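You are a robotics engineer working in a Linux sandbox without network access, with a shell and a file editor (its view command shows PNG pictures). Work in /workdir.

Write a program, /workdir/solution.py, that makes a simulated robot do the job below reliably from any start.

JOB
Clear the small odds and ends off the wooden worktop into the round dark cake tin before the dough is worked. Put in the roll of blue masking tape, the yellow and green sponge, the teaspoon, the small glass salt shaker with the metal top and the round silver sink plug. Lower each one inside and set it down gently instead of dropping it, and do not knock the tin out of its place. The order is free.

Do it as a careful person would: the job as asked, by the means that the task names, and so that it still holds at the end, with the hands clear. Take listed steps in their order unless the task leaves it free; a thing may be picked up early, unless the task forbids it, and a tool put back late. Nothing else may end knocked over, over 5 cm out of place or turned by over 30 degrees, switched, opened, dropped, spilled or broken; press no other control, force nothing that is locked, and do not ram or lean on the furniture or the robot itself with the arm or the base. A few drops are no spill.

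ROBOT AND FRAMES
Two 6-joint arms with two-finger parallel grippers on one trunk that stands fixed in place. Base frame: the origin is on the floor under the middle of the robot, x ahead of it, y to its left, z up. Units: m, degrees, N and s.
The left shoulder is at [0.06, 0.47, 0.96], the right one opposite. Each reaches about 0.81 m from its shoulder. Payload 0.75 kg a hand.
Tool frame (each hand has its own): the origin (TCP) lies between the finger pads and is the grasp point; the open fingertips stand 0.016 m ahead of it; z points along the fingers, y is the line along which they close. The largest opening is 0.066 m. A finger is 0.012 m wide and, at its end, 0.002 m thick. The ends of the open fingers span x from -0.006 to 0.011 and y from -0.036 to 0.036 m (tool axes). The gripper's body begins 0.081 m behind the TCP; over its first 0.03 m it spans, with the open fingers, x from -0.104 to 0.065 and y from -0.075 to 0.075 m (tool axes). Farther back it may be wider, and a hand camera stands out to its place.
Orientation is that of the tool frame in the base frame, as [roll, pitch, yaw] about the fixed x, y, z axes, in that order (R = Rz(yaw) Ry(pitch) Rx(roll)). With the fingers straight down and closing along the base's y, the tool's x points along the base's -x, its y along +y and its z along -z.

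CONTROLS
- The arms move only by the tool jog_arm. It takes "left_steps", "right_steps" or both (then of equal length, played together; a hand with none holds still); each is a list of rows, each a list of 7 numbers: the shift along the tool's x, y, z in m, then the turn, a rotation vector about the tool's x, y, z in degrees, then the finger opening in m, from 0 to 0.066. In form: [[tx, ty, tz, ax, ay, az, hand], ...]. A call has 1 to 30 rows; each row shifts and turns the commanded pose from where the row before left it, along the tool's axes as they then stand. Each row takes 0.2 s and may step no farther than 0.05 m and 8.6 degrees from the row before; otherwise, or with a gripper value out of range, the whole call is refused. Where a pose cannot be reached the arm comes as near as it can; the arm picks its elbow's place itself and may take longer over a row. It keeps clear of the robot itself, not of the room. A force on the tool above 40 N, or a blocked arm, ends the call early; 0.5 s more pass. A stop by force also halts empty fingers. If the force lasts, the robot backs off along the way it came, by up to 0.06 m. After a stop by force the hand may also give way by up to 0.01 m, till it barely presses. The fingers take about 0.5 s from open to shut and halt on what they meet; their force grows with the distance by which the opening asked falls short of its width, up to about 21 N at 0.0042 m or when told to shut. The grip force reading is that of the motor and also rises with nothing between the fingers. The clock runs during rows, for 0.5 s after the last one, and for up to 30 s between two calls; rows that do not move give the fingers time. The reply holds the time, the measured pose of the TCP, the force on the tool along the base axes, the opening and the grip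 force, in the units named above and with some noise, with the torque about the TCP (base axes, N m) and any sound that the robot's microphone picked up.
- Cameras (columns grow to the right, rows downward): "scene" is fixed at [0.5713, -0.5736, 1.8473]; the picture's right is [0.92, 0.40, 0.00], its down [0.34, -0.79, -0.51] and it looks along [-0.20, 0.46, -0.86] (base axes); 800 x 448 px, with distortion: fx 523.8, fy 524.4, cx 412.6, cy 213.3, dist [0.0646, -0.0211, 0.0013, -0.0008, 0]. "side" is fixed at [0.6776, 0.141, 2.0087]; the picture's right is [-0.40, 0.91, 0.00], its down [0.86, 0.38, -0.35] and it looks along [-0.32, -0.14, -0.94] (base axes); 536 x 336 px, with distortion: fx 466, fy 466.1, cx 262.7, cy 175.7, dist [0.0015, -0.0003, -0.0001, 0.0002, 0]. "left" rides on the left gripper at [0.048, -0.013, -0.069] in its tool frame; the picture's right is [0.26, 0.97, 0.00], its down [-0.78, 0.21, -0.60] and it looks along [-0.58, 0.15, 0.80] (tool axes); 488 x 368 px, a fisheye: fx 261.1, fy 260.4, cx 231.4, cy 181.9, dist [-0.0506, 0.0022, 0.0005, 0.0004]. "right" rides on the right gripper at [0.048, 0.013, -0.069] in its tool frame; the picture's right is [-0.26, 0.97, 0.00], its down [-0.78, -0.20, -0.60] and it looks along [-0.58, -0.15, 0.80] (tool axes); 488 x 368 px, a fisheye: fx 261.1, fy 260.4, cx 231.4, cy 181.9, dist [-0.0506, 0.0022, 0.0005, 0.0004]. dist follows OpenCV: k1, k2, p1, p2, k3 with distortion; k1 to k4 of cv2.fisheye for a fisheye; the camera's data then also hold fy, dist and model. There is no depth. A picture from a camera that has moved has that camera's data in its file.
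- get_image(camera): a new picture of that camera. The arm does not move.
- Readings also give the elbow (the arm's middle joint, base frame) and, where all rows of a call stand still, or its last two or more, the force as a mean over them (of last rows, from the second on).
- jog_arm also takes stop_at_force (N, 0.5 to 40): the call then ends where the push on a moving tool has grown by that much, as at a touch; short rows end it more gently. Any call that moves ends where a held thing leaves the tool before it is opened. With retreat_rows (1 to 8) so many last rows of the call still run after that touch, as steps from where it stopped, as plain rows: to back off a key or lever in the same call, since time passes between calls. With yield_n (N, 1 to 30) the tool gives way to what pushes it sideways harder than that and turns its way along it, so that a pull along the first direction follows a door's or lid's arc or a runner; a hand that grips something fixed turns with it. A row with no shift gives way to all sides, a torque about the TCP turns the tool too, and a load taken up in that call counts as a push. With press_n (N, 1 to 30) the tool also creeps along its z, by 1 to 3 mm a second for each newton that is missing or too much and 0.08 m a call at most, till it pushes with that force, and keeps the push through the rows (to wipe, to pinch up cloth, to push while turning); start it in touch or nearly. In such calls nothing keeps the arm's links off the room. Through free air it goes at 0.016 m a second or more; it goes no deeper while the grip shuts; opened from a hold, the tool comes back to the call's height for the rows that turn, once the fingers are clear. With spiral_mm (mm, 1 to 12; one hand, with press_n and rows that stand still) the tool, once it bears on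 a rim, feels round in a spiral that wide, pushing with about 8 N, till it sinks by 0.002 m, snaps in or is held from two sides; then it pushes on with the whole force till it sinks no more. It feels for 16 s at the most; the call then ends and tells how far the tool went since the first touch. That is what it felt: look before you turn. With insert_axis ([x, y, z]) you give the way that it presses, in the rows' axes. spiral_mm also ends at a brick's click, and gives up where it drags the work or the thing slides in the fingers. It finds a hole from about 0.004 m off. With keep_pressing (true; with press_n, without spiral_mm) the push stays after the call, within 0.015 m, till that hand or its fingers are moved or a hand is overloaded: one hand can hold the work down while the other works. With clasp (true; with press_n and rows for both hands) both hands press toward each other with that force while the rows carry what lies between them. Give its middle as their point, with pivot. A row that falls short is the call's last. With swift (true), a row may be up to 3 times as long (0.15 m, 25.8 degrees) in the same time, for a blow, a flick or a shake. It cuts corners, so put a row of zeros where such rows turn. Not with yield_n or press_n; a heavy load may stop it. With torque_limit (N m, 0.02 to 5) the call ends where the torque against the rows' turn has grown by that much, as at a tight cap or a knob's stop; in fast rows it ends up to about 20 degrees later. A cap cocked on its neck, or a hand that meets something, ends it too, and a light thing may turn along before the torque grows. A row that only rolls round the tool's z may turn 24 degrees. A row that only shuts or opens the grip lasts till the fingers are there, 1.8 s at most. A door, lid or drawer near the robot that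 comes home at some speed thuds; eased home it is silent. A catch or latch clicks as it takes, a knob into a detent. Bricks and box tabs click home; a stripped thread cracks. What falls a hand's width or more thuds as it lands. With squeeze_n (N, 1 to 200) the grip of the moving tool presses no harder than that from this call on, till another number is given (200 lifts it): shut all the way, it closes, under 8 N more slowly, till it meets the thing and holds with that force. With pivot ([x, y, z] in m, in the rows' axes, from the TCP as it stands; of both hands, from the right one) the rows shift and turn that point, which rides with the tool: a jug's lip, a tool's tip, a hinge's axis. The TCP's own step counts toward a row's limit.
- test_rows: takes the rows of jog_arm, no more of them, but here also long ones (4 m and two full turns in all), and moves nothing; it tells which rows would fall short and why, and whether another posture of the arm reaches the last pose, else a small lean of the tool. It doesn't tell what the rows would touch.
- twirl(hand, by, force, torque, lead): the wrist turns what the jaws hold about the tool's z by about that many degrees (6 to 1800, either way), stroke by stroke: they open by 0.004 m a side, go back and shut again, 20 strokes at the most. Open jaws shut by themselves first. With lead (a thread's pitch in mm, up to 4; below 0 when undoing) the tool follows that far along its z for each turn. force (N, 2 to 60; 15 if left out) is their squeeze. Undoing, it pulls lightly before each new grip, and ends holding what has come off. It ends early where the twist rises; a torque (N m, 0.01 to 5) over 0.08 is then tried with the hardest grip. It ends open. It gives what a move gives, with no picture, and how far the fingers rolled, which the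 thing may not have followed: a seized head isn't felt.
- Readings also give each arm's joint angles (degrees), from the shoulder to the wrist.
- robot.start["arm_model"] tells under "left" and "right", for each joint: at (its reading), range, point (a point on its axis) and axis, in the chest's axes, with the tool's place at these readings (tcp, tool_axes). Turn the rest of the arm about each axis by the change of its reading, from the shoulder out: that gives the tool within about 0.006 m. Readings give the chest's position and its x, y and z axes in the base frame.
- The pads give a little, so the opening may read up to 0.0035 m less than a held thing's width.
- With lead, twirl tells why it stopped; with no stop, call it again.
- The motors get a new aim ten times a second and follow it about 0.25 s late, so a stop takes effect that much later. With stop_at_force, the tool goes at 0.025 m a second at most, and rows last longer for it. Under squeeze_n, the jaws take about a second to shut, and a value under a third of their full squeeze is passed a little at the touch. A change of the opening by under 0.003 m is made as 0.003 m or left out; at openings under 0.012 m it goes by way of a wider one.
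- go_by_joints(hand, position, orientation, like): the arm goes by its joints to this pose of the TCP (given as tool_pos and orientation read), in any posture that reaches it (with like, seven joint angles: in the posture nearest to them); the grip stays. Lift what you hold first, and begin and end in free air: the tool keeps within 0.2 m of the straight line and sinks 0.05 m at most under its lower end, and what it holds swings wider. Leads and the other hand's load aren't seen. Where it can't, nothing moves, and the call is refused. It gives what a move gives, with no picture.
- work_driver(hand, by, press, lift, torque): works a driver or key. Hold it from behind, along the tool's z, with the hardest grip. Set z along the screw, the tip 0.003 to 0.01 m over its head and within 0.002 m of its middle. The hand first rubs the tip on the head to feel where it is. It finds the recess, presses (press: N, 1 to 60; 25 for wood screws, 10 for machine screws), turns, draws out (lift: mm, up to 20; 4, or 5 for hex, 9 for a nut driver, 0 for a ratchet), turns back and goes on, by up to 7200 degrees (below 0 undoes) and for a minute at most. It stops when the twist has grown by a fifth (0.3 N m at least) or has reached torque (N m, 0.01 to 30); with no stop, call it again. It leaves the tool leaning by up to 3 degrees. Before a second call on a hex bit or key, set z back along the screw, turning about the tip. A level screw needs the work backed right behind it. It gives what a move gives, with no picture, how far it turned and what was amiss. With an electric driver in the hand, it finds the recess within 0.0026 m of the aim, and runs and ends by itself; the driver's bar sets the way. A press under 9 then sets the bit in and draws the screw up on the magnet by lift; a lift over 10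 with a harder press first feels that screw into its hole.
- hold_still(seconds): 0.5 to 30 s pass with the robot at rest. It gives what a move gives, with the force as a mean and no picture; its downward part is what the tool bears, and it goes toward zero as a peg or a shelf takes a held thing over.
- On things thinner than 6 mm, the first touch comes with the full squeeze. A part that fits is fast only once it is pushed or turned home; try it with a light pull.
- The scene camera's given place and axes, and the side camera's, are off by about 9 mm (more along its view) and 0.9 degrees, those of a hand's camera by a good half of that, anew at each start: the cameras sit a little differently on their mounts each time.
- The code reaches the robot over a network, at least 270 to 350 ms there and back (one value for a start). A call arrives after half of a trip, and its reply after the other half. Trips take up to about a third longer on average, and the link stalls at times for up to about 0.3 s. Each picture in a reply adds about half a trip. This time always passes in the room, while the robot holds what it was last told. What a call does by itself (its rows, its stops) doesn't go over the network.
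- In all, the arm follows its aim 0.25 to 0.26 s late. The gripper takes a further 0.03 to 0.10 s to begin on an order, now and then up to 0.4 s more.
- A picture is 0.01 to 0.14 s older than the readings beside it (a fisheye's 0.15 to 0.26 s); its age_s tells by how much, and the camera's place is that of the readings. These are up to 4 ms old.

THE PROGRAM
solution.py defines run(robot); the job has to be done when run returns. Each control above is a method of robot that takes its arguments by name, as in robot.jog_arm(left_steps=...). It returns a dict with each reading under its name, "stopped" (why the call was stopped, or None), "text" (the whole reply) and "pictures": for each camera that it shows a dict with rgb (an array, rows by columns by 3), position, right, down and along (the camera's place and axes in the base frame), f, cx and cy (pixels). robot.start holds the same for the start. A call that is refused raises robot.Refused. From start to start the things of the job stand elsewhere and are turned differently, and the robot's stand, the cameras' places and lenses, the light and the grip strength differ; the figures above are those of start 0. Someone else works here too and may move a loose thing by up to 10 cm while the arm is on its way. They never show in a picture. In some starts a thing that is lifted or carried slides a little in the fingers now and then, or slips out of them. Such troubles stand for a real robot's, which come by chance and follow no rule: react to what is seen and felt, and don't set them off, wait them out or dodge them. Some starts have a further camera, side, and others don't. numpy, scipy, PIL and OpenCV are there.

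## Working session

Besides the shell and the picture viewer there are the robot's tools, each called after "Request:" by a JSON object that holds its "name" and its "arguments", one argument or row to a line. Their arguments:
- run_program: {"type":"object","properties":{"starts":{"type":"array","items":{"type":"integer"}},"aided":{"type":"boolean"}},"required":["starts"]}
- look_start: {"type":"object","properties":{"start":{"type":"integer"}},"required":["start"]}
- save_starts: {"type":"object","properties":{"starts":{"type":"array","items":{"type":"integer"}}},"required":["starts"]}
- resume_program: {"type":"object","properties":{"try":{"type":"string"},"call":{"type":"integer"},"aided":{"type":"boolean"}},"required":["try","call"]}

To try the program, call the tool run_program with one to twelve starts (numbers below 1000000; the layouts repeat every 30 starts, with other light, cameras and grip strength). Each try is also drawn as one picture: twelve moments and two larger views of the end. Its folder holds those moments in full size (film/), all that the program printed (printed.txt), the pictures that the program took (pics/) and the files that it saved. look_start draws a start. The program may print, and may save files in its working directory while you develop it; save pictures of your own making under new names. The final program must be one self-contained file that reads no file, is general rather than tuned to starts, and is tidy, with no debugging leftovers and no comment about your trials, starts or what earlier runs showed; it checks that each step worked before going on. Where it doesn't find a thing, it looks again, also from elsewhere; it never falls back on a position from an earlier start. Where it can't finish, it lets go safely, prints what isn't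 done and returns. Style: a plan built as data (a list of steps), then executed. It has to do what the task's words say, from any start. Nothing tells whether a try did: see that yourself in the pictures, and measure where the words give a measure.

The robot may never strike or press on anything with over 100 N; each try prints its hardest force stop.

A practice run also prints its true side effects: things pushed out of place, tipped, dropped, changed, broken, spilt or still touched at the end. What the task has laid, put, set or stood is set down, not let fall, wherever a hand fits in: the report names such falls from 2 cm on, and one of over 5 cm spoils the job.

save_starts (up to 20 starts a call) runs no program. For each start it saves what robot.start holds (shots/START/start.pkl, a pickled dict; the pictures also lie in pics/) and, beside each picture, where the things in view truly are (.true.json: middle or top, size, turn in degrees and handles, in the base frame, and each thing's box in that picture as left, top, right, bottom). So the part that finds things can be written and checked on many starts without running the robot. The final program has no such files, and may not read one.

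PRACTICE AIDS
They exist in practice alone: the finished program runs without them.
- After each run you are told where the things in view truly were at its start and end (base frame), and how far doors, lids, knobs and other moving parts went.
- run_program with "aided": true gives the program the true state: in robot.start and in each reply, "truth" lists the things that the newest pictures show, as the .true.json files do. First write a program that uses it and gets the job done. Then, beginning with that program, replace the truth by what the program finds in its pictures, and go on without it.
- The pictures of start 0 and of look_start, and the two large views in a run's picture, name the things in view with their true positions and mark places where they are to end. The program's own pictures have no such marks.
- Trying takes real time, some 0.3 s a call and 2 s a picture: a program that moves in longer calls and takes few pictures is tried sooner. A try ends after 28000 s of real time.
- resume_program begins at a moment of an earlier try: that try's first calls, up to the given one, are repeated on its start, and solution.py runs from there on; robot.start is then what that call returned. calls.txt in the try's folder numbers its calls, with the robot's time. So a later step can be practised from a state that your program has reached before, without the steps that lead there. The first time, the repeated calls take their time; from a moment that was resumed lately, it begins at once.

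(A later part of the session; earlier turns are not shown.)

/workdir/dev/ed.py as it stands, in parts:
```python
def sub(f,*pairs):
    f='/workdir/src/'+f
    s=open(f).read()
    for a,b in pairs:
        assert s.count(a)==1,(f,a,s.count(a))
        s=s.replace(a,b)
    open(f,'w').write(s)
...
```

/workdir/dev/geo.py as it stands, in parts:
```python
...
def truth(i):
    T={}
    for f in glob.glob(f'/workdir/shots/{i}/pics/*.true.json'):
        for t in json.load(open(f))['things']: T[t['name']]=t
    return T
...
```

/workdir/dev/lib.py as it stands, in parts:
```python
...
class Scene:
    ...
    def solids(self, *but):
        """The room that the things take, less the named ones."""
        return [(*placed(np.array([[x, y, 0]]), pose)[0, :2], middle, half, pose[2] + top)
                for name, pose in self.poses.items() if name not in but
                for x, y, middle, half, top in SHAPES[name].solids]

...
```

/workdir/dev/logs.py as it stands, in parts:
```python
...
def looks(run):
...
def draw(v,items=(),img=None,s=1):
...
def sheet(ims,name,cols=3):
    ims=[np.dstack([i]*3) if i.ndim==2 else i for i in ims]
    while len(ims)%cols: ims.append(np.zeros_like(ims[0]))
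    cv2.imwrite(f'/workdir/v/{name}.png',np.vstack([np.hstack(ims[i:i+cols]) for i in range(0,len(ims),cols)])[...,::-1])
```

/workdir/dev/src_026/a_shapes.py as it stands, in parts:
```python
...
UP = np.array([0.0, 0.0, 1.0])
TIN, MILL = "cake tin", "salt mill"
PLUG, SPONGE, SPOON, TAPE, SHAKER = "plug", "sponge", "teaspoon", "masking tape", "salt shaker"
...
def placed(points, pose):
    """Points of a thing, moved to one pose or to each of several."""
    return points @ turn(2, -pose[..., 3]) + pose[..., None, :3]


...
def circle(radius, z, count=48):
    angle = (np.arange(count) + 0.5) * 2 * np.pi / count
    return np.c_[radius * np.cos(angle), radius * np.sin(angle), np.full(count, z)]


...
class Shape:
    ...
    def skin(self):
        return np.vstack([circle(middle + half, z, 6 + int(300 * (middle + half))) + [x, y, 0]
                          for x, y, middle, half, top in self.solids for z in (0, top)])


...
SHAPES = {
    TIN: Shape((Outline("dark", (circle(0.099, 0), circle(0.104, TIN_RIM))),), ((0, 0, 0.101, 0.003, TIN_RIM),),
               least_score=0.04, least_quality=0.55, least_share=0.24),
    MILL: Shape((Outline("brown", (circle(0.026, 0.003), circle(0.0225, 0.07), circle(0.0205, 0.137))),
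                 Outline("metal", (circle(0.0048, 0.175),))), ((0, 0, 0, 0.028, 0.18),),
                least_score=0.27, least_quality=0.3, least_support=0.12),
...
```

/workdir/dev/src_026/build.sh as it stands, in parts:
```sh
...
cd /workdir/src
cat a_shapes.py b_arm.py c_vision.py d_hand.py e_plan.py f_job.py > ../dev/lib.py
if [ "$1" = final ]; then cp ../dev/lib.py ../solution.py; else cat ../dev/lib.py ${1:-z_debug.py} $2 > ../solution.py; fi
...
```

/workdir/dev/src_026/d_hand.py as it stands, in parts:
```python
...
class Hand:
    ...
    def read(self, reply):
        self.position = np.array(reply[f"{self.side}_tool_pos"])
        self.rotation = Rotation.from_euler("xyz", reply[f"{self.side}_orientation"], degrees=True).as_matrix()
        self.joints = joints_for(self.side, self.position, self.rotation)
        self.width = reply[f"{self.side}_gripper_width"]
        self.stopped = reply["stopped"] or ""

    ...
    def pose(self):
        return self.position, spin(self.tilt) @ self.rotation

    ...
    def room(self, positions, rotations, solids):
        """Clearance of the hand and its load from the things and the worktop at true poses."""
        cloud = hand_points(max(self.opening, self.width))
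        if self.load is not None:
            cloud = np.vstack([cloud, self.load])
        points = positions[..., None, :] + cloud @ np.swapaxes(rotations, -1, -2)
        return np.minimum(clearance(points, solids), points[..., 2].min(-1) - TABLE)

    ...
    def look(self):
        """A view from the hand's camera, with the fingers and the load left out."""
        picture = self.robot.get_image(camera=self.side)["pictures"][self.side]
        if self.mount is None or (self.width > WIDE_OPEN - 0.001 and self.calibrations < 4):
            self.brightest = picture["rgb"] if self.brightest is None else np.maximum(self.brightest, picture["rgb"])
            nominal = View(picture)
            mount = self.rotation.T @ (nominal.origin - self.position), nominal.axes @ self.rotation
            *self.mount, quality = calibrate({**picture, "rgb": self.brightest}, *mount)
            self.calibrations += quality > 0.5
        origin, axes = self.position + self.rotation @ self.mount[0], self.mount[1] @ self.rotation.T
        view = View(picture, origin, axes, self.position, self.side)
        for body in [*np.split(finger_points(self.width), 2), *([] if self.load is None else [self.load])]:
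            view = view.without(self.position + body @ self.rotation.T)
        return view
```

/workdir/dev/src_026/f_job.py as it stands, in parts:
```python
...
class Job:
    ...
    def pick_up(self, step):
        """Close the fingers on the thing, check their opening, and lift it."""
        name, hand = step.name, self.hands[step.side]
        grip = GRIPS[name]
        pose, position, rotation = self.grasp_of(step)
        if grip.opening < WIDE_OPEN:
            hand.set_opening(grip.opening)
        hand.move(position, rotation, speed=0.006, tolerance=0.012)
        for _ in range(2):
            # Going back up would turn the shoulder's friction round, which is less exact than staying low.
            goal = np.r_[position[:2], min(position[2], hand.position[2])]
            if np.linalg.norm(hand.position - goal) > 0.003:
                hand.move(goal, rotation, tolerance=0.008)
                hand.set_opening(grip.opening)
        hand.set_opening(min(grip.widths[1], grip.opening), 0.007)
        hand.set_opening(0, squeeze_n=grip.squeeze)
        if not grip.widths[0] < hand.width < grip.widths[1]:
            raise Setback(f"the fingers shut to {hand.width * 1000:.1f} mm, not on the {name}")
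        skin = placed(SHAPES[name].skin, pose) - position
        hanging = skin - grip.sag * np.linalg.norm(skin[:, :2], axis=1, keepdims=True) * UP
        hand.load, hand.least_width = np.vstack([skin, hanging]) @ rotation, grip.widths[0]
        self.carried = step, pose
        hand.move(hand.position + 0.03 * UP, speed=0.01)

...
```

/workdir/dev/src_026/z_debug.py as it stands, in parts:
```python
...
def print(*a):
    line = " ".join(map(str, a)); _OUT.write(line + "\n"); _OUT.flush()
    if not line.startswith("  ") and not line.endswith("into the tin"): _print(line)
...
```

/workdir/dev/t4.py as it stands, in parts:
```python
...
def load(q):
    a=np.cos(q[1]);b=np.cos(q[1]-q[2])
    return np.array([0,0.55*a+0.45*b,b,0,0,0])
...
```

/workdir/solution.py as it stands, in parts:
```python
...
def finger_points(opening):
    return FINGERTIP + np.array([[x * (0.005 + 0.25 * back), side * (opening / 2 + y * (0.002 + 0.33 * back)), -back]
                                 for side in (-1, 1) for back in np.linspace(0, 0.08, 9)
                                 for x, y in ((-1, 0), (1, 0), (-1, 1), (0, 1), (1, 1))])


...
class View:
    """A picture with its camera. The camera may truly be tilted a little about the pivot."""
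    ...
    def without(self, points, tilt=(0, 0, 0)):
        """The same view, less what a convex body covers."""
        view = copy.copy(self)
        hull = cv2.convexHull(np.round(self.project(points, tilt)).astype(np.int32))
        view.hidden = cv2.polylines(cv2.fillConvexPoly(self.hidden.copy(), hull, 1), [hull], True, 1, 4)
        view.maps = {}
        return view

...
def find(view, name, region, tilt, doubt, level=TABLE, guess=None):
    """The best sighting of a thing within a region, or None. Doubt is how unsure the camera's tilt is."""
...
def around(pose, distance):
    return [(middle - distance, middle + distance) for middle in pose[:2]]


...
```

View /tmp/m125.png

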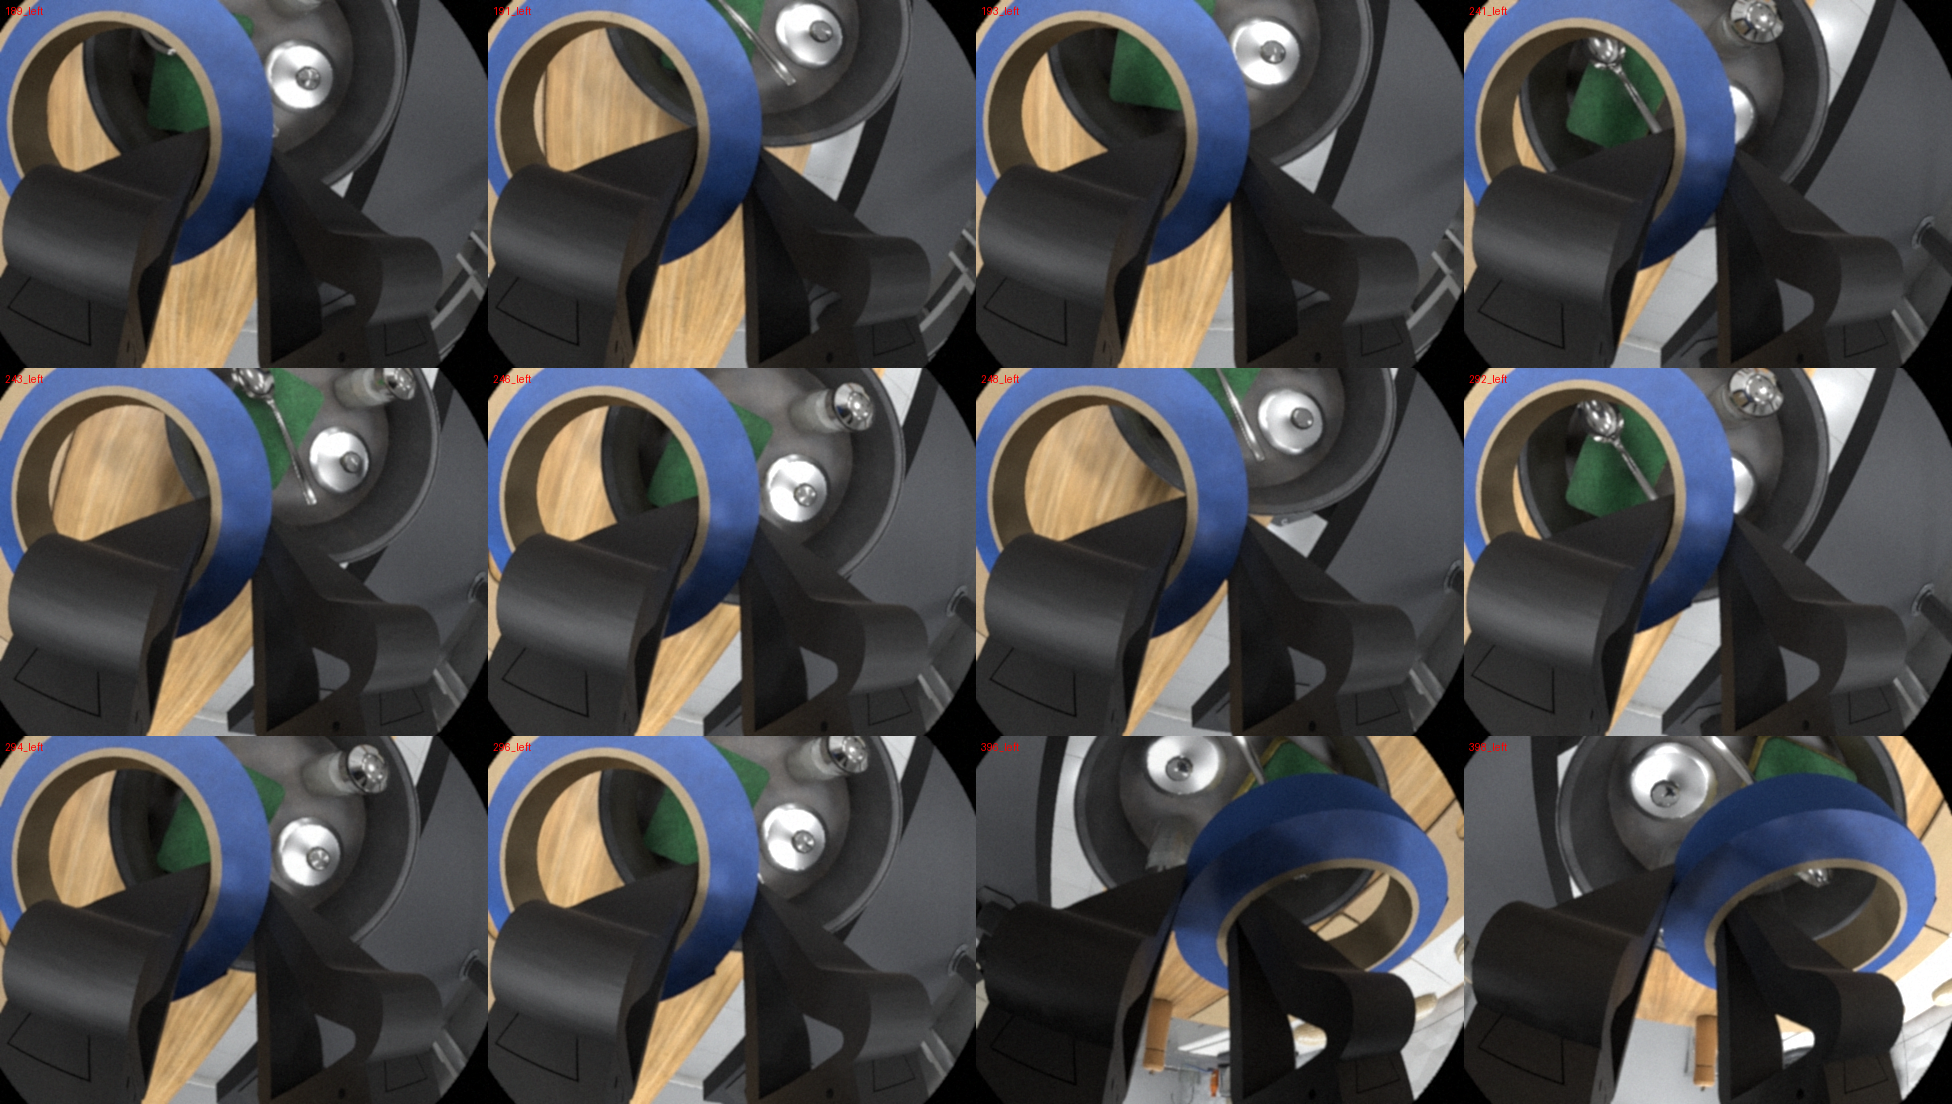

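```bash
cd /workdir; cat src/c_vision.py; sed -n 95,203p src/a_shapes.py
```

```text
# ---------------------------------------------------------------- vision

WORKSPACE = ((0.12, 0.72), (-0.72, 0.72))
MAP_STEP = 0.002
WIDE_REACHES = (24, 16, 12, 8, 5, 3, 3)
FINGERS = Shape(tuple(
    Outline("finger", tuple(np.array([[x, side * (WIDE_OPEN / 2 + y), z] for x in span for y in (0, thickness)])
                            for span, thickness, z in (((-0.002, 0.0078), 0.0012, 0.0165),
                                                       ((-0.008, 0.0159), 0.0102, -0.0155))))
    for side in (-1, 1)), ())


class View:
    """A picture with its camera. The camera may truly be tilted a little about the pivot."""

    def __init__(self, picture, origin=None, axes=None, pivot=None, side=None):
        self.picture, self.side = picture, side
        self.origin = np.array(picture["position"]) if origin is None else origin
        self.axes = np.array([picture[key] for key in ("right", "down", "along")]) if axes is None else axes
        self.pivot = self.origin if pivot is None else pivot
        rows, columns = np.indices(picture["rgb"].shape[:2])
        lens = 1.03 * picture["f"] if picture["model"] == "fisheye" else np.inf
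        self.hidden = (np.hypot(columns - picture["cx"], rows - picture["cy"]) > lens).astype(np.uint8)
        self.maps = {}

    def project(self, points, tilt=(0, 0, 0)):
        picture, k = self.picture, self.picture["dist"]
        x, y, z = np.moveaxis(((points - self.pivot) @ spin(tilt) + self.pivot - self.origin) @ self.axes.T, -1, 0)
        if picture["model"] == "fisheye":
            radius = np.hypot(x, y) + 1e-9
            angle = np.arctan2(radius, z)
            scale = angle * np.polyval([*k[::-1], 1], angle ** 2) / radius
            x, y = x * scale, y * scale
        else:
            x, y = x / z, y / z
            square = x * x + y * y
            scale = np.polyval([k[4], k[1], k[0], 1], square) + 2 * (k[2] * y + k[3] * x)
            x, y = x * scale + k[3] * square, y * scale + k[2] * square
        return np.stack([x * picture["f"] + picture["cx"], y * picture["fy"] + picture["cy"]], -1)

    def without(self, points, tilt=(0, 0, 0)):
        """The same view, less what a convex body covers."""
        view = copy.copy(self)
        hull = cv2.convexHull(np.round(self.project(points, tilt)).astype(np.int32))
        view.hidden = cv2.polylines(cv2.fillConvexPoly(self.hidden.copy(), hull, 1), [hull], True, 1, 4)
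        view.maps = {}
        return view

    def evidence(self, colour):
        """How much each pixel has a colour, from 0 to 1, judged against the wood; NaN where hidden."""
        if colour not in self.maps:
            red, green, blue = cv2.split(cv2.GaussianBlur(self.picture["rgb"].astype(np.float32), (0, 0), 0.7))
            warmth = (red - blue) / (red + blue + 20)
            wood = (warmth > 0.15) & (red > 80)
            wood_warmth, wood_red = (np.median(warmth[wood]), np.median(red[wood])) if wood.any() else (0.3, 170)
            other = np.maximum(red, blue)
            value = {
                "blue": lambda: (-warmth - 0.05) / 0.2,
                "green": lambda: (green - other) / (green + other + 20) / 0.12,
                "metal": lambda: (wood_warmth - warmth - 0.05) / 0.2,
                "dark": lambda: np.log(0.8 * wood_red / (red + 5)) / 0.8,
                "brown": lambda: np.minimum((warmth - wood_warmth + 0.35 * np.log(wood_red / (red + 5))) / 0.2,
                                            (warmth - wood_warmth + 0.1) / 0.1),
                "finger": lambda: 1.2 - red / 150,
            }[colour]()
            self.maps[colour] = np.where(self.hidden, np.nan, np.clip(value, 0, 1)).astype(np.float32)
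        return self.maps[colour]

    def sample(self, colour, pixels):
        return cv2.remap(self.evidence(colour), pixels.astype(np.float32), None, cv2.INTER_LINEAR, borderValue=np.nan)


@dataclass
class Sighting:
    """A fitted pose with the camera's tilt, and the shares met of the outline in sight and of the whole outline."""
    pose: np.ndarray
    tilt: np.ndarray
    quality: float
    share: float


def pixels_of(view, points, state):
    return view.project(placed(points, state), state[4:])


def trace(view, outline, state, count=64):
    """Evenly spread points of an outline as the camera sees it, with outward normals in the picture."""
    points = np.vstack(outline.loops)
    pixels = pixels_of(view, points, state)
    if len(outline.loops) == 1:
        order = np.arange(len(points))[::-1]
    else:
        order = cv2.convexHull(pixels.astype(np.float32), returnPoints=False)[:, 0]
    order = np.r_[order, order[0]]
    run = np.r_[0, np.cumsum(np.linalg.norm(np.diff(pixels[order], axis=0), axis=1))]
    along = (np.arange(count) + 0.5) / count * run[-1] + np.array([[-1], [0], [1]])
    before, middle, after = np.stack([np.interp(along % run[-1], run, axis) for axis in points[order].T], -1)
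    tangent = pixels_of(view, after, state) - pixels_of(view, before, state)
    return middle, tangent[:, ::-1] * [1, -1] / (np.linalg.norm(tangent, axis=1, keepdims=True) + 1e-9)


def match_edges(view, outline, state, reach):
    """Look for the colour's edge across the outline, up to so many pixels to either side."""
    points, normals = trace(view, outline, state)
    pixels = pixels_of(view, points, state)
    offsets = np.arange(-reach - 2, reach + 2.1, 0.5)
    profile = outline.sign * view.sample(outline.colour, pixels[:, None] + offsets[:, None] * normals[:, None])
    drop = np.lib.stride_tricks.sliding_window_view(profile, 9, axis=1) @ np.array([1, 1, 1, 1, 0, -1, -1, -1, -1]) / 4
    offsets = offsets[4:-4]
    seen = np.isfinite(drop[:, len(offsets) // 2])
    if outline.colour == "dark":
        # Against a dark background there is no edge to be seen.
        seen &= profile[:, profile.shape[1] // 2 + 6] < 0.6
    drop = np.nan_to_num(drop)
    best = np.argmax(drop * (1 - 0.3 * (offsets / reach) ** 2), axis=1)[:, None]
    peak = np.take_along_axis(drop, best, 1)
    weight = np.maximum(drop - 0.6 * peak, 0) * (np.abs(offsets - offsets[best]) <= 2) + 1e-9 * (offsets == 0)
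    edge = (pixels * normals).sum(1) + weight @ offsets / weight.sum(1)
    shown = np.ones(len(points), bool)
    if outline.behind is not None:
        cover = cv2.convexHull(pixels_of(view, outline.behind, state).astype(np.float32))
        shown &= [cv2.pointPolygonTest(cover, pixel, False) < 0 for pixel in pixels.tolist()]
    return view, points, normals, edge, np.clip((peak[:, 0] - 0.15) / 0.3, 0, 1) * shown, seen & shown, shown


def fit(views, shape, prior, spread, reaches, start=None):
    """Fit a pose and the camera's tilt (seven numbers) to the edges in the views."""
    state = np.array(prior if start is None else start, float)
    stiffness = np.maximum(spread, 1e-6) ** -2.0
    for reach in reaches:
        matches = [match_edges(view, outline, state, reach)
                   for view in views for outline in shape.seen_from(view.origin - prior[:3])]
        misses = [np.concatenate([(pixels_of(view, points, state + nudge) * normals).sum(1) - edge
                                  for view, points, normals, edge, *_ in matches])
                  for nudge in 1e-4 * np.eye(8, 7, -1)]
        miss, slope = misses[0], (np.array(misses[1:]) - misses[0]).T / 1e-4
        strength, seen, shown = (np.concatenate([match[i] for match in matches]) for i in (4, 5, 6))
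        step = np.zeros(7)
        for scale in (reach, reach / 2, reach / 3, reach / 3):
            weight = 2 * strength / reach ** 2 / (1 + ((miss + slope @ step) / scale) ** 2) ** 2
            step = np.linalg.solve(slope.T * weight @ slope + np.diag(stiffness),
                                   stiffness * (prior - state) - slope.T @ (weight * miss))
        state += step
    met, seen, shown = (counts.reshape(len(views), -1).sum(1)
                        for counts in (strength * (np.abs(miss + slope @ step) < 1.5), seen, shown))
    quality = (met / np.maximum(seen, shape.least_share * shown)).min()
    return Sighting(state[:4], state[4:], float(quality), float(met.sum() / shown.sum()))


def contrast_map(view, outline, points, tilt):
    """How a colour stands out from its surroundings on a plane. Broad patches of it are background."""
    pixels = view.project(points, tilt)
    value = view.sample(outline.colour, pixels)
    seen, value = np.isfinite(value), np.nan_to_num(value)
    if outline.colour == "metal":
        width = int((np.ptp(outline.loops[0][:, 1]) + 0.02) / MAP_STEP) | 1
        broad = cv2.morphologyEx(((value > 0.25) | ~seen).astype(np.uint8), cv2.MORPH_OPEN,
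                                 cv2.getStructuringElement(cv2.MORPH_ELLIPSE, (width, width)))
        coloured = (view.sample("blue", pixels) > 0.6) | (view.sample("green", pixels) > 0.6)
        seen &= cv2.dilate(broad | cv2.medianBlur(coloured.astype(np.uint8), 3), np.ones((5, 5))) == 0
    seen = seen.astype(np.float32)
    surround = cv2.GaussianBlur(value * seen, (0, 0), 5) / (cv2.GaussianBlur(seen, (0, 0), 5) + 1e-6)
    return outline.sign * (value - surround) * seen


def search(view, shape, region, level, tilt, count=3):
    """The best places for a shape that stands at a level, by correlation on maps of its loops' planes."""
    xs, ys = (np.arange(low - 0.1, high + 0.1, MAP_STEP) for low, high in region)
    grid = np.stack([*np.meshgrid(xs, ys, indexing="ij"), np.zeros((len(xs), len(ys)))], -1)
    layers = [(loop, contrast_map(view, outline, grid + (level + loop[:, 2].mean()) * UP, tilt))
              for outline in shape.outlines for loop in outline.loops]
    yaws = np.arange(0, shape.period or 0.1, np.radians(7.5))
    scores = np.zeros((len(yaws), len(xs), len(ys)), np.float32)
    for score, yaw in zip(scores, yaws):
        for loop, contrast in layers:
            corners = (loop @ turn(2, -yaw))[:, 1::-1] / MAP_STEP
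            half = int(np.abs(corners).max()) + 12
            polygon = np.round(4 * (corners + half) + 1.5).astype(np.int32)
            fine = cv2.fillPoly(np.zeros((8 * half + 4,) * 2, np.float32), [polygon], 1)
            mask = cv2.resize(fine, None, fx=0.25, fy=0.25, interpolation=cv2.INTER_AREA)
            ideal = (mask * (mask - cv2.GaussianBlur(mask, (0, 0), 5))).sum()
            score += cv2.filter2D(contrast, -1, mask / ideal / len(layers), borderType=cv2.BORDER_CONSTANT)
    best, turned = scores.max(0), scores.argmax(0)
    margin = round(0.1 / MAP_STEP)
    within = np.pad(np.ones(np.subtract(best.shape, 2 * margin), bool), margin)
    peaks = within & (best == cv2.dilate(best, np.ones((15, 15))))
    ranked = sorted(zip(*np.nonzero(peaks)), key=lambda cell: -best[cell])[:count]
    return [(float(best[i, j]), np.array([xs[i], ys[j], level, yaws[turned[i, j]]])) for i, j in ranked]


def find(view, name, region, tilt, doubt, level=TABLE, guess=None):
    """The best sighting of a thing within a region, or None. Doubt is how unsure the camera's tilt is."""
    shape = SHAPES[name]
    spread = np.array([0.01, 0.01, 0.004, 0.15 * bool(shape.period), doubt, doubt, doubt / 2])
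    sightings = [fit([view], shape, np.r_[pose, tilt], spread, (9, 6, 4, 3, 3))
                 for score, pose in search(view, shape, region, level, tilt) if score > shape.least_score]
    if guess is not None:
        sightings.append(fit([view], shape, np.r_[guess, tilt], spread, WIDE_REACHES))
    return max((s for s in sightings if s.quality > shape.least_quality), key=lambda s: s.share, default=None)


def around(pose, distance):
    return [(middle - distance, middle + distance) for middle in pose[:2]]


def calibrate(picture, origin, axes):
    """The hand camera's true place and axes in the tool frame, from the outline of the open fingers."""
    view = View(picture, origin, axes)
    spread = np.array([0.005, 0.005, 0.006, 0, 0.01, 0.01, 0.01])
    found = max((fit([view], FINGERS, np.zeros(7), spread, (16, 12, 8, 5, 3, 3, 3), [x, y, z, 0, 0, 0, 0])
                 for x in (-0.005, 0.005) for y in (-0.004, 0.004) for z in (-0.006, 0.006)),
                key=lambda sighting: sighting.quality)
    return origin - found.pose[:3], axes @ spin(found.tilt).T, found.quality


    corner = np.array(corner)
    a, b = (np.linspace(0, end - corner, int(np.linalg.norm(end - corner) / step) + 2) for end in (first, second))
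    return (corner + a[:, None] + b).reshape(-1, 3)


def clearance(points, solids):
    """Least distance of a cloud from upright rings and cylinders: (x, y, middle radius, half width, top)."""
    least = np.ones(points.shape[:-2])
    for x, y, middle, half, top in solids:
        beside = np.abs(np.hypot(points[..., 0] - x, points[..., 1] - y) - middle) - half
        above = points[..., 2] - top
        distance = np.hypot(np.maximum(beside, 0), np.maximum(above, 0)) + np.minimum(np.maximum(beside, above), 0)
        least = np.minimum(least, distance.min(-1))
    return least


# ---------------------------------------------------------------- the things

@dataclass(frozen=True)
class Outline:
    """An edge of a colour: one loop, or the hull of several. With sign -1 the colour lies outside.

    The hull of the points in behind may cover a part of it.
    """
    colour: str
    loops: tuple
    sign: int = 1
    behind: np.ndarray = None


@dataclass(frozen=True)
class Shape:
    """How a thing looks and what room it takes. It looks the same after each period of yaw; 0 is round.

    It may show other outlines from the side. To count as seen it needs a score in the search,
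    a quality of fit, a share of its outline in sight, and in a survey the support of enough views.
    """
    outlines: tuple
    solids: tuple
    period: float = 0.0
    side_outlines: tuple = ()
    least_score: float = 0.12
    least_quality: float = 0.45
    least_share: float = 0.6
    least_support: float = 0.3

    def seen_from(self, offset):
        from_side = self.side_outlines and np.hypot(*offset[:2]) > 0.68 * offset[2]
        return self.side_outlines if from_side else self.outlines

    @property
    def height(self):
        return max(solid[4] for solid in self.solids)

    @property
    def skin(self):
        return np.vstack([circle(middle + half, z, 6 + int(300 * (middle + half))) + [x, y, 0]
                          for x, y, middle, half, top in self.solids for z in (0, top)])


@dataclass(frozen=True)
class Grip:
    """Where the pads take a thing (x, y, z, yaw and cant of the hand), how far from the fingertips, and how hard.

    A thing that sags hangs lower by that share of the distance from the pads.
    """
    holds: tuple
    depth: float
    opening: float
    release: float
    widths: tuple
    squeeze: float = 200
    sag: float = 0.0


SPOON_EDGE = mirrored([(58, 0, 8.2), (54, 6.8, 8), (45, 11, 7.4), (33, 14, 6.7), (22, 11.5, 9), (15, 5.3, 10.5),
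                       (10, 1.8, 11.2), (0, 1.3, 11.9), (-7, 1.6, 12.3), (-22, 2.3, 11), (-32, 2.7, 5.6),
                       (-52, 3.4, 2.3), (-74, 4.2, 0.8), (-80, 3.4, 0.6), (-82, 0, 0.5)])
SHAKER_DOME = Outline("metal", (circle(0.0157, 0.076), circle(0.0095, 0.083)))
SHAKER_COLLAR = np.vstack([circle(0.0175, 0.064), circle(0.0175, 0.076)])
SALT_TOP = Outline("metal", (circle(0.0156, 0.0485),), behind=SHAKER_COLLAR)
SALT_COLUMN = Outline("metal", (circle(0.0163, 0.002), circle(0.0153, 0.049)), behind=SHAKER_COLLAR)
LYING_SALT = slices((-0.042, 0.0177), (0.006, 0.016), 0.02)
LYING_CAP = slices((0.023, 0.012), (0.034, 0.012), 0.021)

SHAPES = {
    TIN: Shape((Outline("dark", (circle(0.099, 0), circle(0.104, TIN_RIM))),), ((0, 0, 0.101, 0.003, TIN_RIM),),
               least_score=0.04, least_quality=0.55, least_share=0.24),
    MILL: Shape((Outline("brown", (circle(0.026, 0.003), circle(0.0225, 0.07), circle(0.0205, 0.137))),
                 Outline("metal", (circle(0.0048, 0.175),))), ((0, 0, 0, 0.028, 0.18),),
                least_score=0.27, least_quality=0.3, least_support=0.12),
    TAPE: Shape((Outline("blue", (circle(0.0555, 0), circle(0.0555, 0.025))),
                 Outline("blue", (circle(0.0415, 0.025),), -1)), ((0, 0, 0.047, 0.009, 0.025),)),
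    SPONGE: Shape((Outline("green", tuple(rounded_box(0.0466, 0.0317, 0.008, z) for z in (0.024, 0.03))),),
                  (*((x, 0, 0, 0.032, 0.031) for x in (-0.015, 0.015)),
                   *((x, y, 0, 0.009, 0.031) for x in (-0.038, 0.038) for y in (-0.023, 0.023))), np.pi),
    PLUG: Shape((Outline("metal", (circle(0.0332, 0.005),)),), ((0, 0, 0, 0.034, 0.008), (0, 0, 0, 0.009, 0.027))),
    SHAKER: Shape((SHAKER_DOME, SALT_TOP), ((0, 0, 0, 0.021, 0.088),), side_outlines=(SHAKER_DOME, SALT_COLUMN),
                  least_score=0.1, least_quality=0.36),
    TOPPLED: Shape((Outline("metal", LYING_SALT, behind=np.vstack(LYING_CAP)),
                    Outline("metal", LYING_CAP, behind=np.vstack(LYING_SALT))),
                   tuple((x, 0, 0, 0.022, 0.042) for x in (-0.027, 0, 0.025)), 2 * np.pi,
                   least_quality=0.42, least_support=0.5),
    SPOON: Shape((Outline("metal", (SPOON_EDGE,)),),
                 ((0.043, 0, 0, 0.015, 0.009), (0.028, 0, 0, 0.015, 0.011), (-0.005, 0, 0, 0.005, 0.014),
                  (-0.03, 0, 0, 0.005, 0.008), (-0.055, 0, 0, 0.005, 0.004), (-0.077, 0, 0, 0.005, 0.003)),
                 2 * np.pi),
}
```

```bash
cd /workdir; sed -n 60,93p src/a_shapes.py; cat dev/logs.py | head -40; cat > dev/slips.py <<'E'
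import pickle, glob, numpy as np, sys, os
from scipy.spatial.transform import Rotation
for d in sorted(glob.glob('runs/01[4-9]_*')+glob.glob('runs/020_*')):
    if not os.path.exists(d+'/log.pkl') or 'load has left' not in open(d+'/printed.txt').read(): continue
    L=pickle.load(open(d+'/log.pkl','rb'))
    for i,e in enumerate(L):
        if e[0]!='jog': continue
        k,rep=e[1],e[2]; h='left' if 'left_steps' in k else 'right'
        if 'squeeze_n' in k:
            g=rep; gi=i; gh=h; lost=False
            if rep[h+'_gripper_width']<0.0005: lost=True
        elif 'g' in dir() and not lost and h==gh and k[h+'_steps'][-1][6]>0: lost=True
        elif 'g' in dir() and not lost and h==gh and rep[h+'_gripper_width']<0.0005:
            lost=True
            before=[x for x in L[:gi] if x[0]=='look'][-1]
            p=np.array(g[h+'_tool_pos']); P=before[11]
            name=min((n for n in P if n not in before[12] and 'tin' not in n), key=lambda n: np.hypot(*(P[n][:2]-p[:2]))-0.04*('tape' in n))
            later=[x for x in L[i:] if x[0]=='look']
            q=None
            for x in later:
                if name in x[11] and np.abs(x[11][name][:2]-P[name][:2]).max()>1e-4: q=x[11][name]; break
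            s=np.array(rep[h+'_tool_pos'])
            print(d[5:],name[-7:],'grip-centre',((p-P[name][:3])[:2]*1e3).round(),'hand moved',((s-p)*1e3).round(),'t',round(rep['time']-g['time'],1),'landed',None if q is None else ((q-P[name])[:2]*1e3).round())
E
python3 dev/slips.py
```

```text
def placed(points, pose):
    """Points of a thing, moved to one pose or to each of several."""
    return points @ turn(2, -pose[..., 3]) + pose[..., None, :3]


def apart(a, b):
    return float(np.hypot(a[0] - b[0], a[1] - b[1]))


def circle(radius, z, count=48):
    angle = (np.arange(count) + 0.5) * 2 * np.pi / count
    return np.c_[radius * np.cos(angle), radius * np.sin(angle), np.full(count, z)]


def rounded_box(half_x, half_y, radius, z):
    corners = circle(radius, z, 32)
    return corners + np.sign(corners) * [half_x - radius, half_y - radius, 0]


def slices(start, end, z):
    """Level cuts, the widest first, through a cone that lies along x. Its ends are given as (x, radius)."""
    corners = np.array([end, start, start, end])[:, [0, 1, 1]]
    corners[2:, 1] *= -1
    return tuple(corners * [1, np.cos(angle), np.sin(angle)] + z * UP for angle in (0, -0.8, 0.8))


def mirrored(half):
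    """A closed loop from one side of it, given in millimetres."""
    half = np.array(half) / 1000
    return np.vstack([half, half[-2:0:-1] * [1, -1, 1]])


def patch(corner, first, second, step=0.011):
import sys,pickle,glob,time
sys.path.insert(0,'/workdir/dev')
from lib import *
import lib
def looks(run):
    out=[]
    for e in pickle.load(open(f'/workdir/runs/{run}/log.pkl','rb')):
        if e[0]=='look':
            _,side,pic,origin,axes,pivot,rot,width,load,tilt,truth,poses,packed=e[:13]
            v=View(pic,origin,axes,pivot,side)
            for body in [*np.split(finger_points(width),2),*([] if load is None else [load])]: v=v.without(pivot+body@rot.T)
            v.side,v.rot,v.width,v.load,v.tilt,v.truth,v.poses,v.packed=side,rot,width,load,tilt,truth,poses,packed
            out.append(v)
    return out
def tpose(v,name):
    t=v.truth[name];c=np.array(t['centre'])
    if name==SPONGE:
        k=np.array(t['corners']);d=k[1]-k[0];d2=k[2]-k[1];d=d if np.hypot(*d[:2])>np.hypot(*d2[:2]) else d2;yaw=np.arctan2(d[1],d[0])
    else: yaw=np.radians(t['yaw'])
    p=np.r_[c[:2],TABLE,yaw]
    if name==SPOON: p[:2]+=.012*np.array([np.cos(yaw),np.sin(yaw)])
    return p
def draw(v,items=(),img=None,s=1):
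    im=(v.picture['rgb'] if img is None else img).copy()
    im=cv2.resize(im,None,fx=s,fy=s,interpolation=cv2.INTER_CUBIC)
    c,_=cv2.findContours(cv2.resize(v.hidden,None,fx=s,fy=s,interpolation=cv2.INTER_NEAREST),cv2.RETR_LIST,cv2.CHAIN_APPROX_NONE);cv2.drawContours(im,c,-1,(255,0,255),1)
    for outlines,state,col in items:
        for o in outlines:
            p,_=trace(v,o,state)
            for x,y in (pixels_of(v,p,state)+.5)*s-.5: cv2.circle(im,(int(round(x)),int(round(y))),1,col,-1)
    return im
def sheet(ims,name,cols=3):
    ims=[np.dstack([i]*3) if i.ndim==2 else i for i in ims]
    while len(ims)%cols: ims.append(np.zeros_like(ims[0]))
    cv2.imwrite(f'/workdir/v/{name}.png',np.vstack([np.hstack(ims[i:i+cols]) for i in range(0,len(ims),cols)])[...,::-1])
014_start0 ng tape grip-centre [-30. -37.] hand moved [  86. -118.  101.] t 5.5 landed [0. 1.]
014_start0 ng tape grip-centre [-38. -26.] hand moved [ 1.  1. 28.] t 2.2 landed [0. 1.]
014_start11 ng tape grip-centre [-39. -27.] hand moved [ 0.  1. 30.] t 2.4 landed [-0. -0.]
014_start11 ng tape grip-centre [-39. -26.] hand moved [-1.  0. 29.] t 2.5 landed [-1. -0.]
014_start12 ng tape grip-centre [-18.  40.] hand moved [-1. -1. 29.] t 2.4 landed [ 0. -3.]
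014_start20 ng tape grip-centre [-1. 45.] hand moved [  60. -160.   89.] t 5.7 landed [ 4. -1.]
014_start27 plug grip-centre [-6.  1.] hand moved [ 1.  0. 32.] t 2.3 landed [1. 1.]
014_start27  shaker grip-centre [1. 3.] hand moved [ 42. -57.  64.] t 4.5 landed [1. 4.]
015_start11 easpoon grip-centre [-18.   9.] hand moved [-2.  1. 96.] t 4.1 landed [-5.  4.]
015_start11 easpoon grip-centre [-10.   4.] hand moved [-0. -1. 33.] t 2.5 landed [-2.  1.]
015_start24  shaker grip-centre [ 0. -2.] hand moved [ 62. -87.  83.] t 5.0 landed [-0. -1.]
015_start44 easpoon grip-centre [16.  1.] hand moved [-2. -0. 31.] t 2.3 landed [ 1. -0.]
015_start44 ng tape grip-centre [-20.  46.] hand moved [ 57. -54.  62.] t 5.0 landed [-0.  3.]
016_start15  shaker grip-centre [ 1. -2.] hand moved [ 19. -25.  49.] t 4.3 landed [ 1. -1.]
016_start23 easpoon grip-centre [-2. -4.] hand moved [ 1.  1. 94.] t 4.3 landed [ 1. -0.]
016_start37 ng tape grip-centre [-38. -28.] hand moved [ 0. -1. 28.] t 2.3 landed [-0.  0.]
018_start101  shaker grip-centre [-5.  3.] hand moved [  -3. -155.  102.] t 5.3 landed [-2. -1.]
018_start104 plug grip-centre [-8.  2.] hand moved [-1. -1. 29.] t 2.4 landed [-2.  2.]
018_start60 easpoon grip-centre [13. 18.] hand moved [ 0.  0. 28.] t 2.5 landed [2. 2.]
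018_start72  shaker grip-centre [-6.  1.] hand moved [  16. -117.   43.] t 4.6 landed [-3.  1.]
018_start86 easpoon grip-centre [-2. 12.] hand moved [ -3.   1. 129.] t 4.8 landed [0. 1.]
018_start86 easpoon grip-centre [10.  8.] hand moved [ 1. -0. 32.] t 1.9 landed [1. 3.]
018_start87 plug grip-centre [-4. -3.] hand moved [  4.  -5. 103.] t 4.3 landed [-0. -0.]
018_start87 easpoon grip-centre [ 1. -5.] hand moved [  0.  -0. 126.] t 4.6 landed [ 0. -1.]
```

```bash
cd /workdir; python3 - <<'E'
import re
s=open('dev/slips.py').read()
s=s.replace("later=[x for x in L[i:] if x[0]=='look']","f=next((j for j in range(i,len(L)) if L[j][0]=='fixed'),len(L)); later=[x for x in L[f:] if x[0]=='look']")
s=s.replace("if name in x[11] and np.abs(x[11][name][:2]-P[name][:2]).max()>1e-4: q=x[11][name]; break","q=x[11].get(name,x[11].get('toppled '+name)); break")
open('dev/slips.py','w').write(s)
E
python3 dev/slips.py
```

```text
014_start0 ng tape grip-centre [-30. -37.] hand moved [  86. -118.  101.] t 5.5 landed [ 56. -87.]
014_start0 ng tape grip-centre [-38. -26.] hand moved [ 1.  1. 28.] t 2.2 landed [ 4. 13.]
014_start11 ng tape grip-centre [-39. -27.] hand moved [ 0.  1. 30.] t 2.4 landed [ 5. 21.]
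014_start11 ng tape grip-centre [-39. -26.] hand moved [-1.  0. 29.] t 2.5 landed [11.  8.]
014_start12 ng tape grip-centre [-18.  40.] hand moved [-1. -1. 29.] t 2.4 landed [-4.  5.]
014_start20 ng tape grip-centre [-1. 45.] hand moved [  60. -160.   89.] t 5.7 landed [ 74. -97.]
014_start27 plug grip-centre [-6.  1.] hand moved [ 1.  0. 32.] t 2.3 landed [-1. -0.]
014_start27  shaker grip-centre [1. 3.] hand moved [ 42. -57.  64.] t 4.5 landed [ 26. -17.]
015_start11 easpoon grip-centre [-18.   9.] hand moved [-2.  1. 96.] t 4.1 landed [-24.  13.]
015_start11 easpoon grip-centre [-10.   4.] hand moved [-0. -1. 33.] t 2.5 landed [-3. 21.]
015_start24  shaker grip-centre [ 0. -2.] hand moved [ 62. -87.  83.] t 5.0 landed [ 65. -40.]
015_start44 easpoon grip-centre [16.  1.] hand moved [-2. -0. 31.] t 2.3 landed [9. 1.]
015_start44 ng tape grip-centre [-20.  46.] hand moved [ 57. -54.  62.] t 5.0 landed [ 25. -13.]
016_start15  shaker grip-centre [ 1. -2.] hand moved [ 19. -25.  49.] t 4.3 landed [19. -4.]
016_start23 easpoon grip-centre [-2. -4.] hand moved [ 1.  1. 94.] t 4.3 landed [ -7. -19.]
016_start37 ng tape grip-centre [-38. -28.] hand moved [ 0. -1. 28.] t 2.3 landed [-8.  2.]
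018_start101  shaker grip-centre [-5.  3.] hand moved [  -3. -155.  102.] t 5.3 landed None
018_start104 plug grip-centre [-8.  2.] hand moved [-1. -1. 29.] t 2.4 landed [-1.  7.]
018_start60 easpoon grip-centre [13. 18.] hand moved [ 0.  0. 28.] t 2.5 landed [ 9. 12.]
018_start72  shaker grip-centre [-6.  1.] hand moved [  16. -117.   43.] t 4.6 landed [  8. -35.]
018_start86 easpoon grip-centre [-2. 12.] hand moved [ -3.   1. 129.] t 4.8 landed [ 17. 106.]
018_start86 easpoon grip-centre [10.  8.] hand moved [ 1. -0. 32.] t 1.9 landed [ 3. 12.]
018_start87 plug grip-centre [-4. -3.] hand moved [  4.  -5. 103.] t 4.3 landed [-2. -7.]
018_start87 easpoon grip-centre [ 1. -5.] hand moved [  0.  -0. 126.] t 4.6 landed [ 24. -60.]
```

```bash
cd /workdir/src; cat ../dev/ed.py; cat ../dev/lib.py | head -20; PYTHONPATH=../dev python3 - <<'E'
from ed import *
sub('a_shapes.py','''                          for x, y, middle, half, top in self.solids for z in (0, top)])

''','''                          for x, y, middle, half, top in self.solids for z in (0, top)])

    @property
    def pieces(self):
        """Clouds whose hulls cover the thing. A ring is cut into sectors, so that one can see through it."""
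        _, _, middle, half, top = self.solids[0]
        if not middle:
            return self.skin[None]
        cuts = np.stack([circle(radius, z, 20) for radius in (middle - 1.5 * half, middle + half) for z in (0, top)], 1)
        return np.hstack([cuts, np.roll(cuts, 1, 0)])

''')
sub('d_hand.py','cloud = np.vstack([cloud, self.load])','cloud = np.vstack([cloud, *self.load])')
sub('d_hand.py','*([] if self.load is None else [self.load])]','*([] if self.load is None else self.load)]')
sub('f_job.py','''        skin = placed(SHAPES[name].skin, pose) - position
        hanging = skin - grip.sag * np.linalg.norm(skin[:, :2], axis=1, keepdims=True) * UP
        hand.load, hand.least_width = np.vstack([skin, hanging]) @ rotation, grip.widths[0]
''','''        pieces = placed(SHAPES[name].pieces, pose) - position
        hanging = pieces - grip.sag * np.linalg.norm(pieces[..., :2], axis=-1, keepdims=True) * UP
        hand.load, hand.least_width = np.hstack([pieces, hanging]) @ rotation, grip.widths[0]
''')
E
cat build.sh
```

```text
def sub(f,*pairs):
    f='/workdir/src/'+f
    s=open(f).read()
    for a,b in pairs:
        assert s.count(a)==1,(f,a,s.count(a))
        s=s.replace(a,b)
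    open(f,'w').write(s)
def cut(f,a,b,new):
    f='/workdir/src/'+f
    s=open(f).read();i=s.index(a);j=s.index(b,i) if b else len(s)
    open(f,'w').write(s[:i]+new+s[j:])
"""Clear the tape, sponge, teaspoon, salt shaker and plug off the worktop into the cake tin.

The things are found by fitting their outlines to the pictures. A plan then gives each one its
place in the tin: plug, sponge and shaker on the floor, spoon and tape on the sponge. Each step
picks one thing up under the eye of the hand camera and lowers it until it touches. After a setback
the worktop is surveyed and planned anew, and a shaker that has toppled is first stood up again.

Lengths are in metres and angles in radians. A pose is [x, y, z, yaw] of the middle of a thing's foot.
"""

import copy
from contextlib import contextmanager
from dataclasses import dataclass

import cv2
import numpy as np
from scipy.spatial.transform import Rotation

TABLE = 0.90
TIN_FLOOR = 0.004
#!/bin/bash
cd /workdir/src
cat a_shapes.py b_arm.py c_vision.py d_hand.py e_plan.py f_job.py > ../dev/lib.py
if [ "$1" = final ]; then cp ../dev/lib.py ../solution.py; else cat ../dev/lib.py ${1:-z_debug.py} $2 > ../solution.py; fi
python -m py_compile ../solution.py; rm -rf ../__pycache__Traceback (most recent call last):
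  File "<stdin>", line 2, in <module>
  File "/workdir/dev/ed.py", line 4, in sub
    for a,b in pairs:
        ^^^
ValueError: too many values to unpack (expected 2)
```

```bash
cd /workdir/src; PYTHONPATH=../dev python3 - <<'E'
from ed import *
sub('a_shapes.py',('''                          for x, y, middle, half, top in self.solids for z in (0, top)])

''','''                          for x, y, middle, half, top in self.solids for z in (0, top)])

    @property
    def pieces(self):
        """Clouds whose hulls cover the thing. A ring is cut into sectors, so that one can see through it."""
        _, _, middle, half, top = self.solids[0]
        if not middle:
            return self.skin[None]
        cuts = np.stack([circle(radius, z, 20) for radius in (middle - 1.5 * half, middle + half) for z in (0, top)], 1)
        return np.hstack([cuts, np.roll(cuts, 1, 0)])

'''))
sub('d_hand.py',('cloud = np.vstack([cloud, self.load])','cloud = np.vstack([cloud, *self.load])'),('*([] if self.load is None else [self.load])]','*([] if self.load is None else self.load)]'))
sub('f_job.py',('''        skin = placed(SHAPES[name].skin, pose) - position
        hanging = skin - grip.sag * np.linalg.norm(skin[:, :2], axis=1, keepdims=True) * UP
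        hand.load, hand.least_width = np.vstack([skin, hanging]) @ rotation, grip.widths[0]
''','''        pieces = placed(SHAPES[name].pieces, pose) - position
        hanging = pieces - grip.sag * np.linalg.norm(pieces[..., :2], axis=-1, keepdims=True) * UP
        hand.load, hand.least_width = np.hstack([pieces, hanging]) @ rotation, grip.widths[0]
'''))
E
./build.sh; cd ..; cp dev/final_026.py solution.py
cat > dev/h1.py <<'E'
import sys,os; sys.path.insert(0,'/workdir/dev')
from logs import *
skin=SHAPES[TAPE].skin; n=len(skin); ims=[]; R=[]
for run in sorted(os.listdir('runs')):
    if not run[:3] in ('015','016','018') or not os.path.exists(f'runs/{run}/log.pkl'): continue
    for v in looks(run):
        if v.load is None or len(v.load)!=2*n or TIN not in v.truth: continue
        A=np.linalg.lstsq(np.c_[skin,np.ones(n)],v.load[:n],rcond=None)
        if np.abs(np.c_[skin,np.ones(n)]@A[0]-v.load[:n]).max()>1e-4: continue
        P=SHAPES[TAPE].pieces@A[0][:3]+A[0][3]
        w=View(v.picture,v.origin,v.axes,v.pivot,v.side)
        for b in [*np.split(finger_points(v.width),2),*P]: w=w.without(v.pivot+b@v.rot.T)
        k=v.poses[TIN]; t=np.array(v.truth[TIN]['centre'][:2])
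        s=[find(x,TIN,around(k,.13),v.tilt,.02,guess=k) for x in (v,w)]
        R.append([(x.share,*((x.pose[:2]-t)*1e3)) if x else (0,np.nan,np.nan) for x in s])
        if len(R)%9==0 and len(ims)<9 and s[1]: ims.append(draw(w,[(SHAPES[TIN].outlines,np.r_[s[1].pose,s[1].tilt],(0,255,0))]))
R=np.array(R); print(len(R))
for i in (0,1): print('share',np.percentile(R[:,i,0],[0,5,10,25,50,75]).round(2),'good',(R[:,i,0]>.22).mean().round(2),'none',(R[:,i,0]==0).sum(),'err',np.nanpercentile(np.hypot(R[:,i,1],R[:,i,2]),[50,90,100]).round(1))
d=np.hypot(*(R[:,0,1:]-R[:,1,1:]).T); print('diff',np.nanpercentile(d,[50,90,99,100]).round(1))
sheet(ims,'h1')
E
time python3 dev/h1.py
```

```text
112
share [0.   0.   0.   0.15 0.2  0.27] good 0.39 none 20 err [ 6.7 15.6 34.3]
share [0.   0.   0.   0.17 0.22 0.27] good 0.48 none 15 err [ 6.5 16.5 34.3]
diff [0.  1.4 3.9 5.7]
real	0m16.367s
user	0m13.649s
sys	0m1.429s
```

```bash
cd /workdir; python3 - <<'E'
s=open('dev/h1.py').read()
s=s.replace("if len(R)%9==0 and len(ims)<9 and s[1]: ims.append(draw(w,[(SHAPES[TIN].outlines,np.r_[s[1].pose,s[1].tilt],(0,255,0))]))",
"""if (not s[1] or np.hypot(*R[-1][1][1:])>15):
            print(run,np.round(R[-1],2).tolist(),((k[:2]-t)*1e3).round())
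            if len(ims)<16 and (s[1] or len(R)%2): ims.append(draw(w,[(SHAPES[TIN].outlines,np.r_[s[1].pose,s[1].tilt],(0,255,0)) if s[1] else (SHAPES[TIN].outlines,np.r_[k,v.tilt],(255,0,0))]))""").replace("sheet(ims,'h1')","sheet(ims,'h1',4)")
open('dev/h1.py','w').write(s)
E
python3 dev/h1.py
```

```text
015_start0 [[0.0, nan, nan], [0.0, nan, nan]] [2. 8.]
015_start0 [[0.0, nan, nan], [0.0, nan, nan]] [-2. 12.]
015_start11 [[0.0, nan, nan], [0.0, nan, nan]] [3. 4.]
015_start11 [[0.0, nan, nan], [0.0, nan, nan]] [ 3. 13.]
015_start11 [[0.0, nan, nan], [0.0, nan, nan]] [ 3. 13.]
015_start25 [[0.22, -0.46, -26.34], [0.22, -0.46, -26.34]] [ -3. -22.]
015_start25 [[0.16, -2.31, -23.24], [0.22, -0.88, -22.98]] [ -3. -22.]
015_start25 [[0.0, nan, nan], [0.2, 3.24, -24.21]] [ -3. -22.]
015_start25 [[0.15, 3.69, -17.91], [0.19, 9.31, -18.81]] [ -3. -22.]
015_start25 [[0.19, -0.15, -26.14], [0.19, -0.15, -26.14]] [ -0. -26.]
015_start36 [[0.24, -6.07, -23.11], [0.24, -6.08, -23.07]] [ 2. -2.]
015_start36 [[0.2, -7.19, -22.99], [0.2, -7.19, -22.99]] [ -6. -23.]
015_start50 [[0.0, nan, nan], [0.0, nan, nan]] [-0. -4.]
016_start16 [[0.16, 0.96, 15.55], [0.16, 0.88, 15.63]] [3. 7.]
016_start16 [[0.16, 2.56, 15.13], [0.25, 2.54, 15.1]] [3. 7.]
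016_start16 [[0.14, 2.18, 15.15], [0.14, 2.18, 15.15]] [3. 7.]
016_start32 [[0.15, 8.67, 17.46], [0.16, 9.22, 17.69]] [ 5. 10.]
018_start104 [[0.0, nan, nan], [0.0, nan, nan]] [-4. -2.]
018_start60 [[0.28, -1.49, 15.46], [0.28, -1.49, 15.46]] [ 3. 12.]
018_start72 [[0.2, -4.8, -20.25], [0.25, -5.61, -16.86]] [-28.  -1.]
018_start72 [[0.27, -4.86, -33.94], [0.27, -4.86, -33.94]] [-28.  -1.]
018_start74 [[0.0, nan, nan], [0.0, nan, nan]] [3. 0.]
018_start74 [[0.0, nan, nan], [0.0, nan, nan]] [3. 0.]
018_start74 [[0.0, nan, nan], [0.0, nan, nan]] [3. 0.]
018_start74 [[0.0, nan, nan], [0.0, nan, nan]] [2. 2.]
018_start86 [[0.0, nan, nan], [0.0, nan, nan]] [-2.  4.]
018_start86 [[0.0, nan, nan], [0.0, nan, nan]] [-3.  3.]
018_start88 [[0.0, nan, nan], [0.0, nan, nan]] [-4. -3.]
018_start88 [[0.0, nan, nan], [0.0, nan, nan]] [ 5. -3.]
112
share [0.   0.   0.   0.15 0.2  0.27] good 0.39 none 20 err [ 6.7 15.6 34.3]
share [0.   0.   0.   0.17 0.22 0.27] good 0.48 none 15 err [ 6.5 16.5 34.3]
diff [0.  1.4 3.9 5.7]
```

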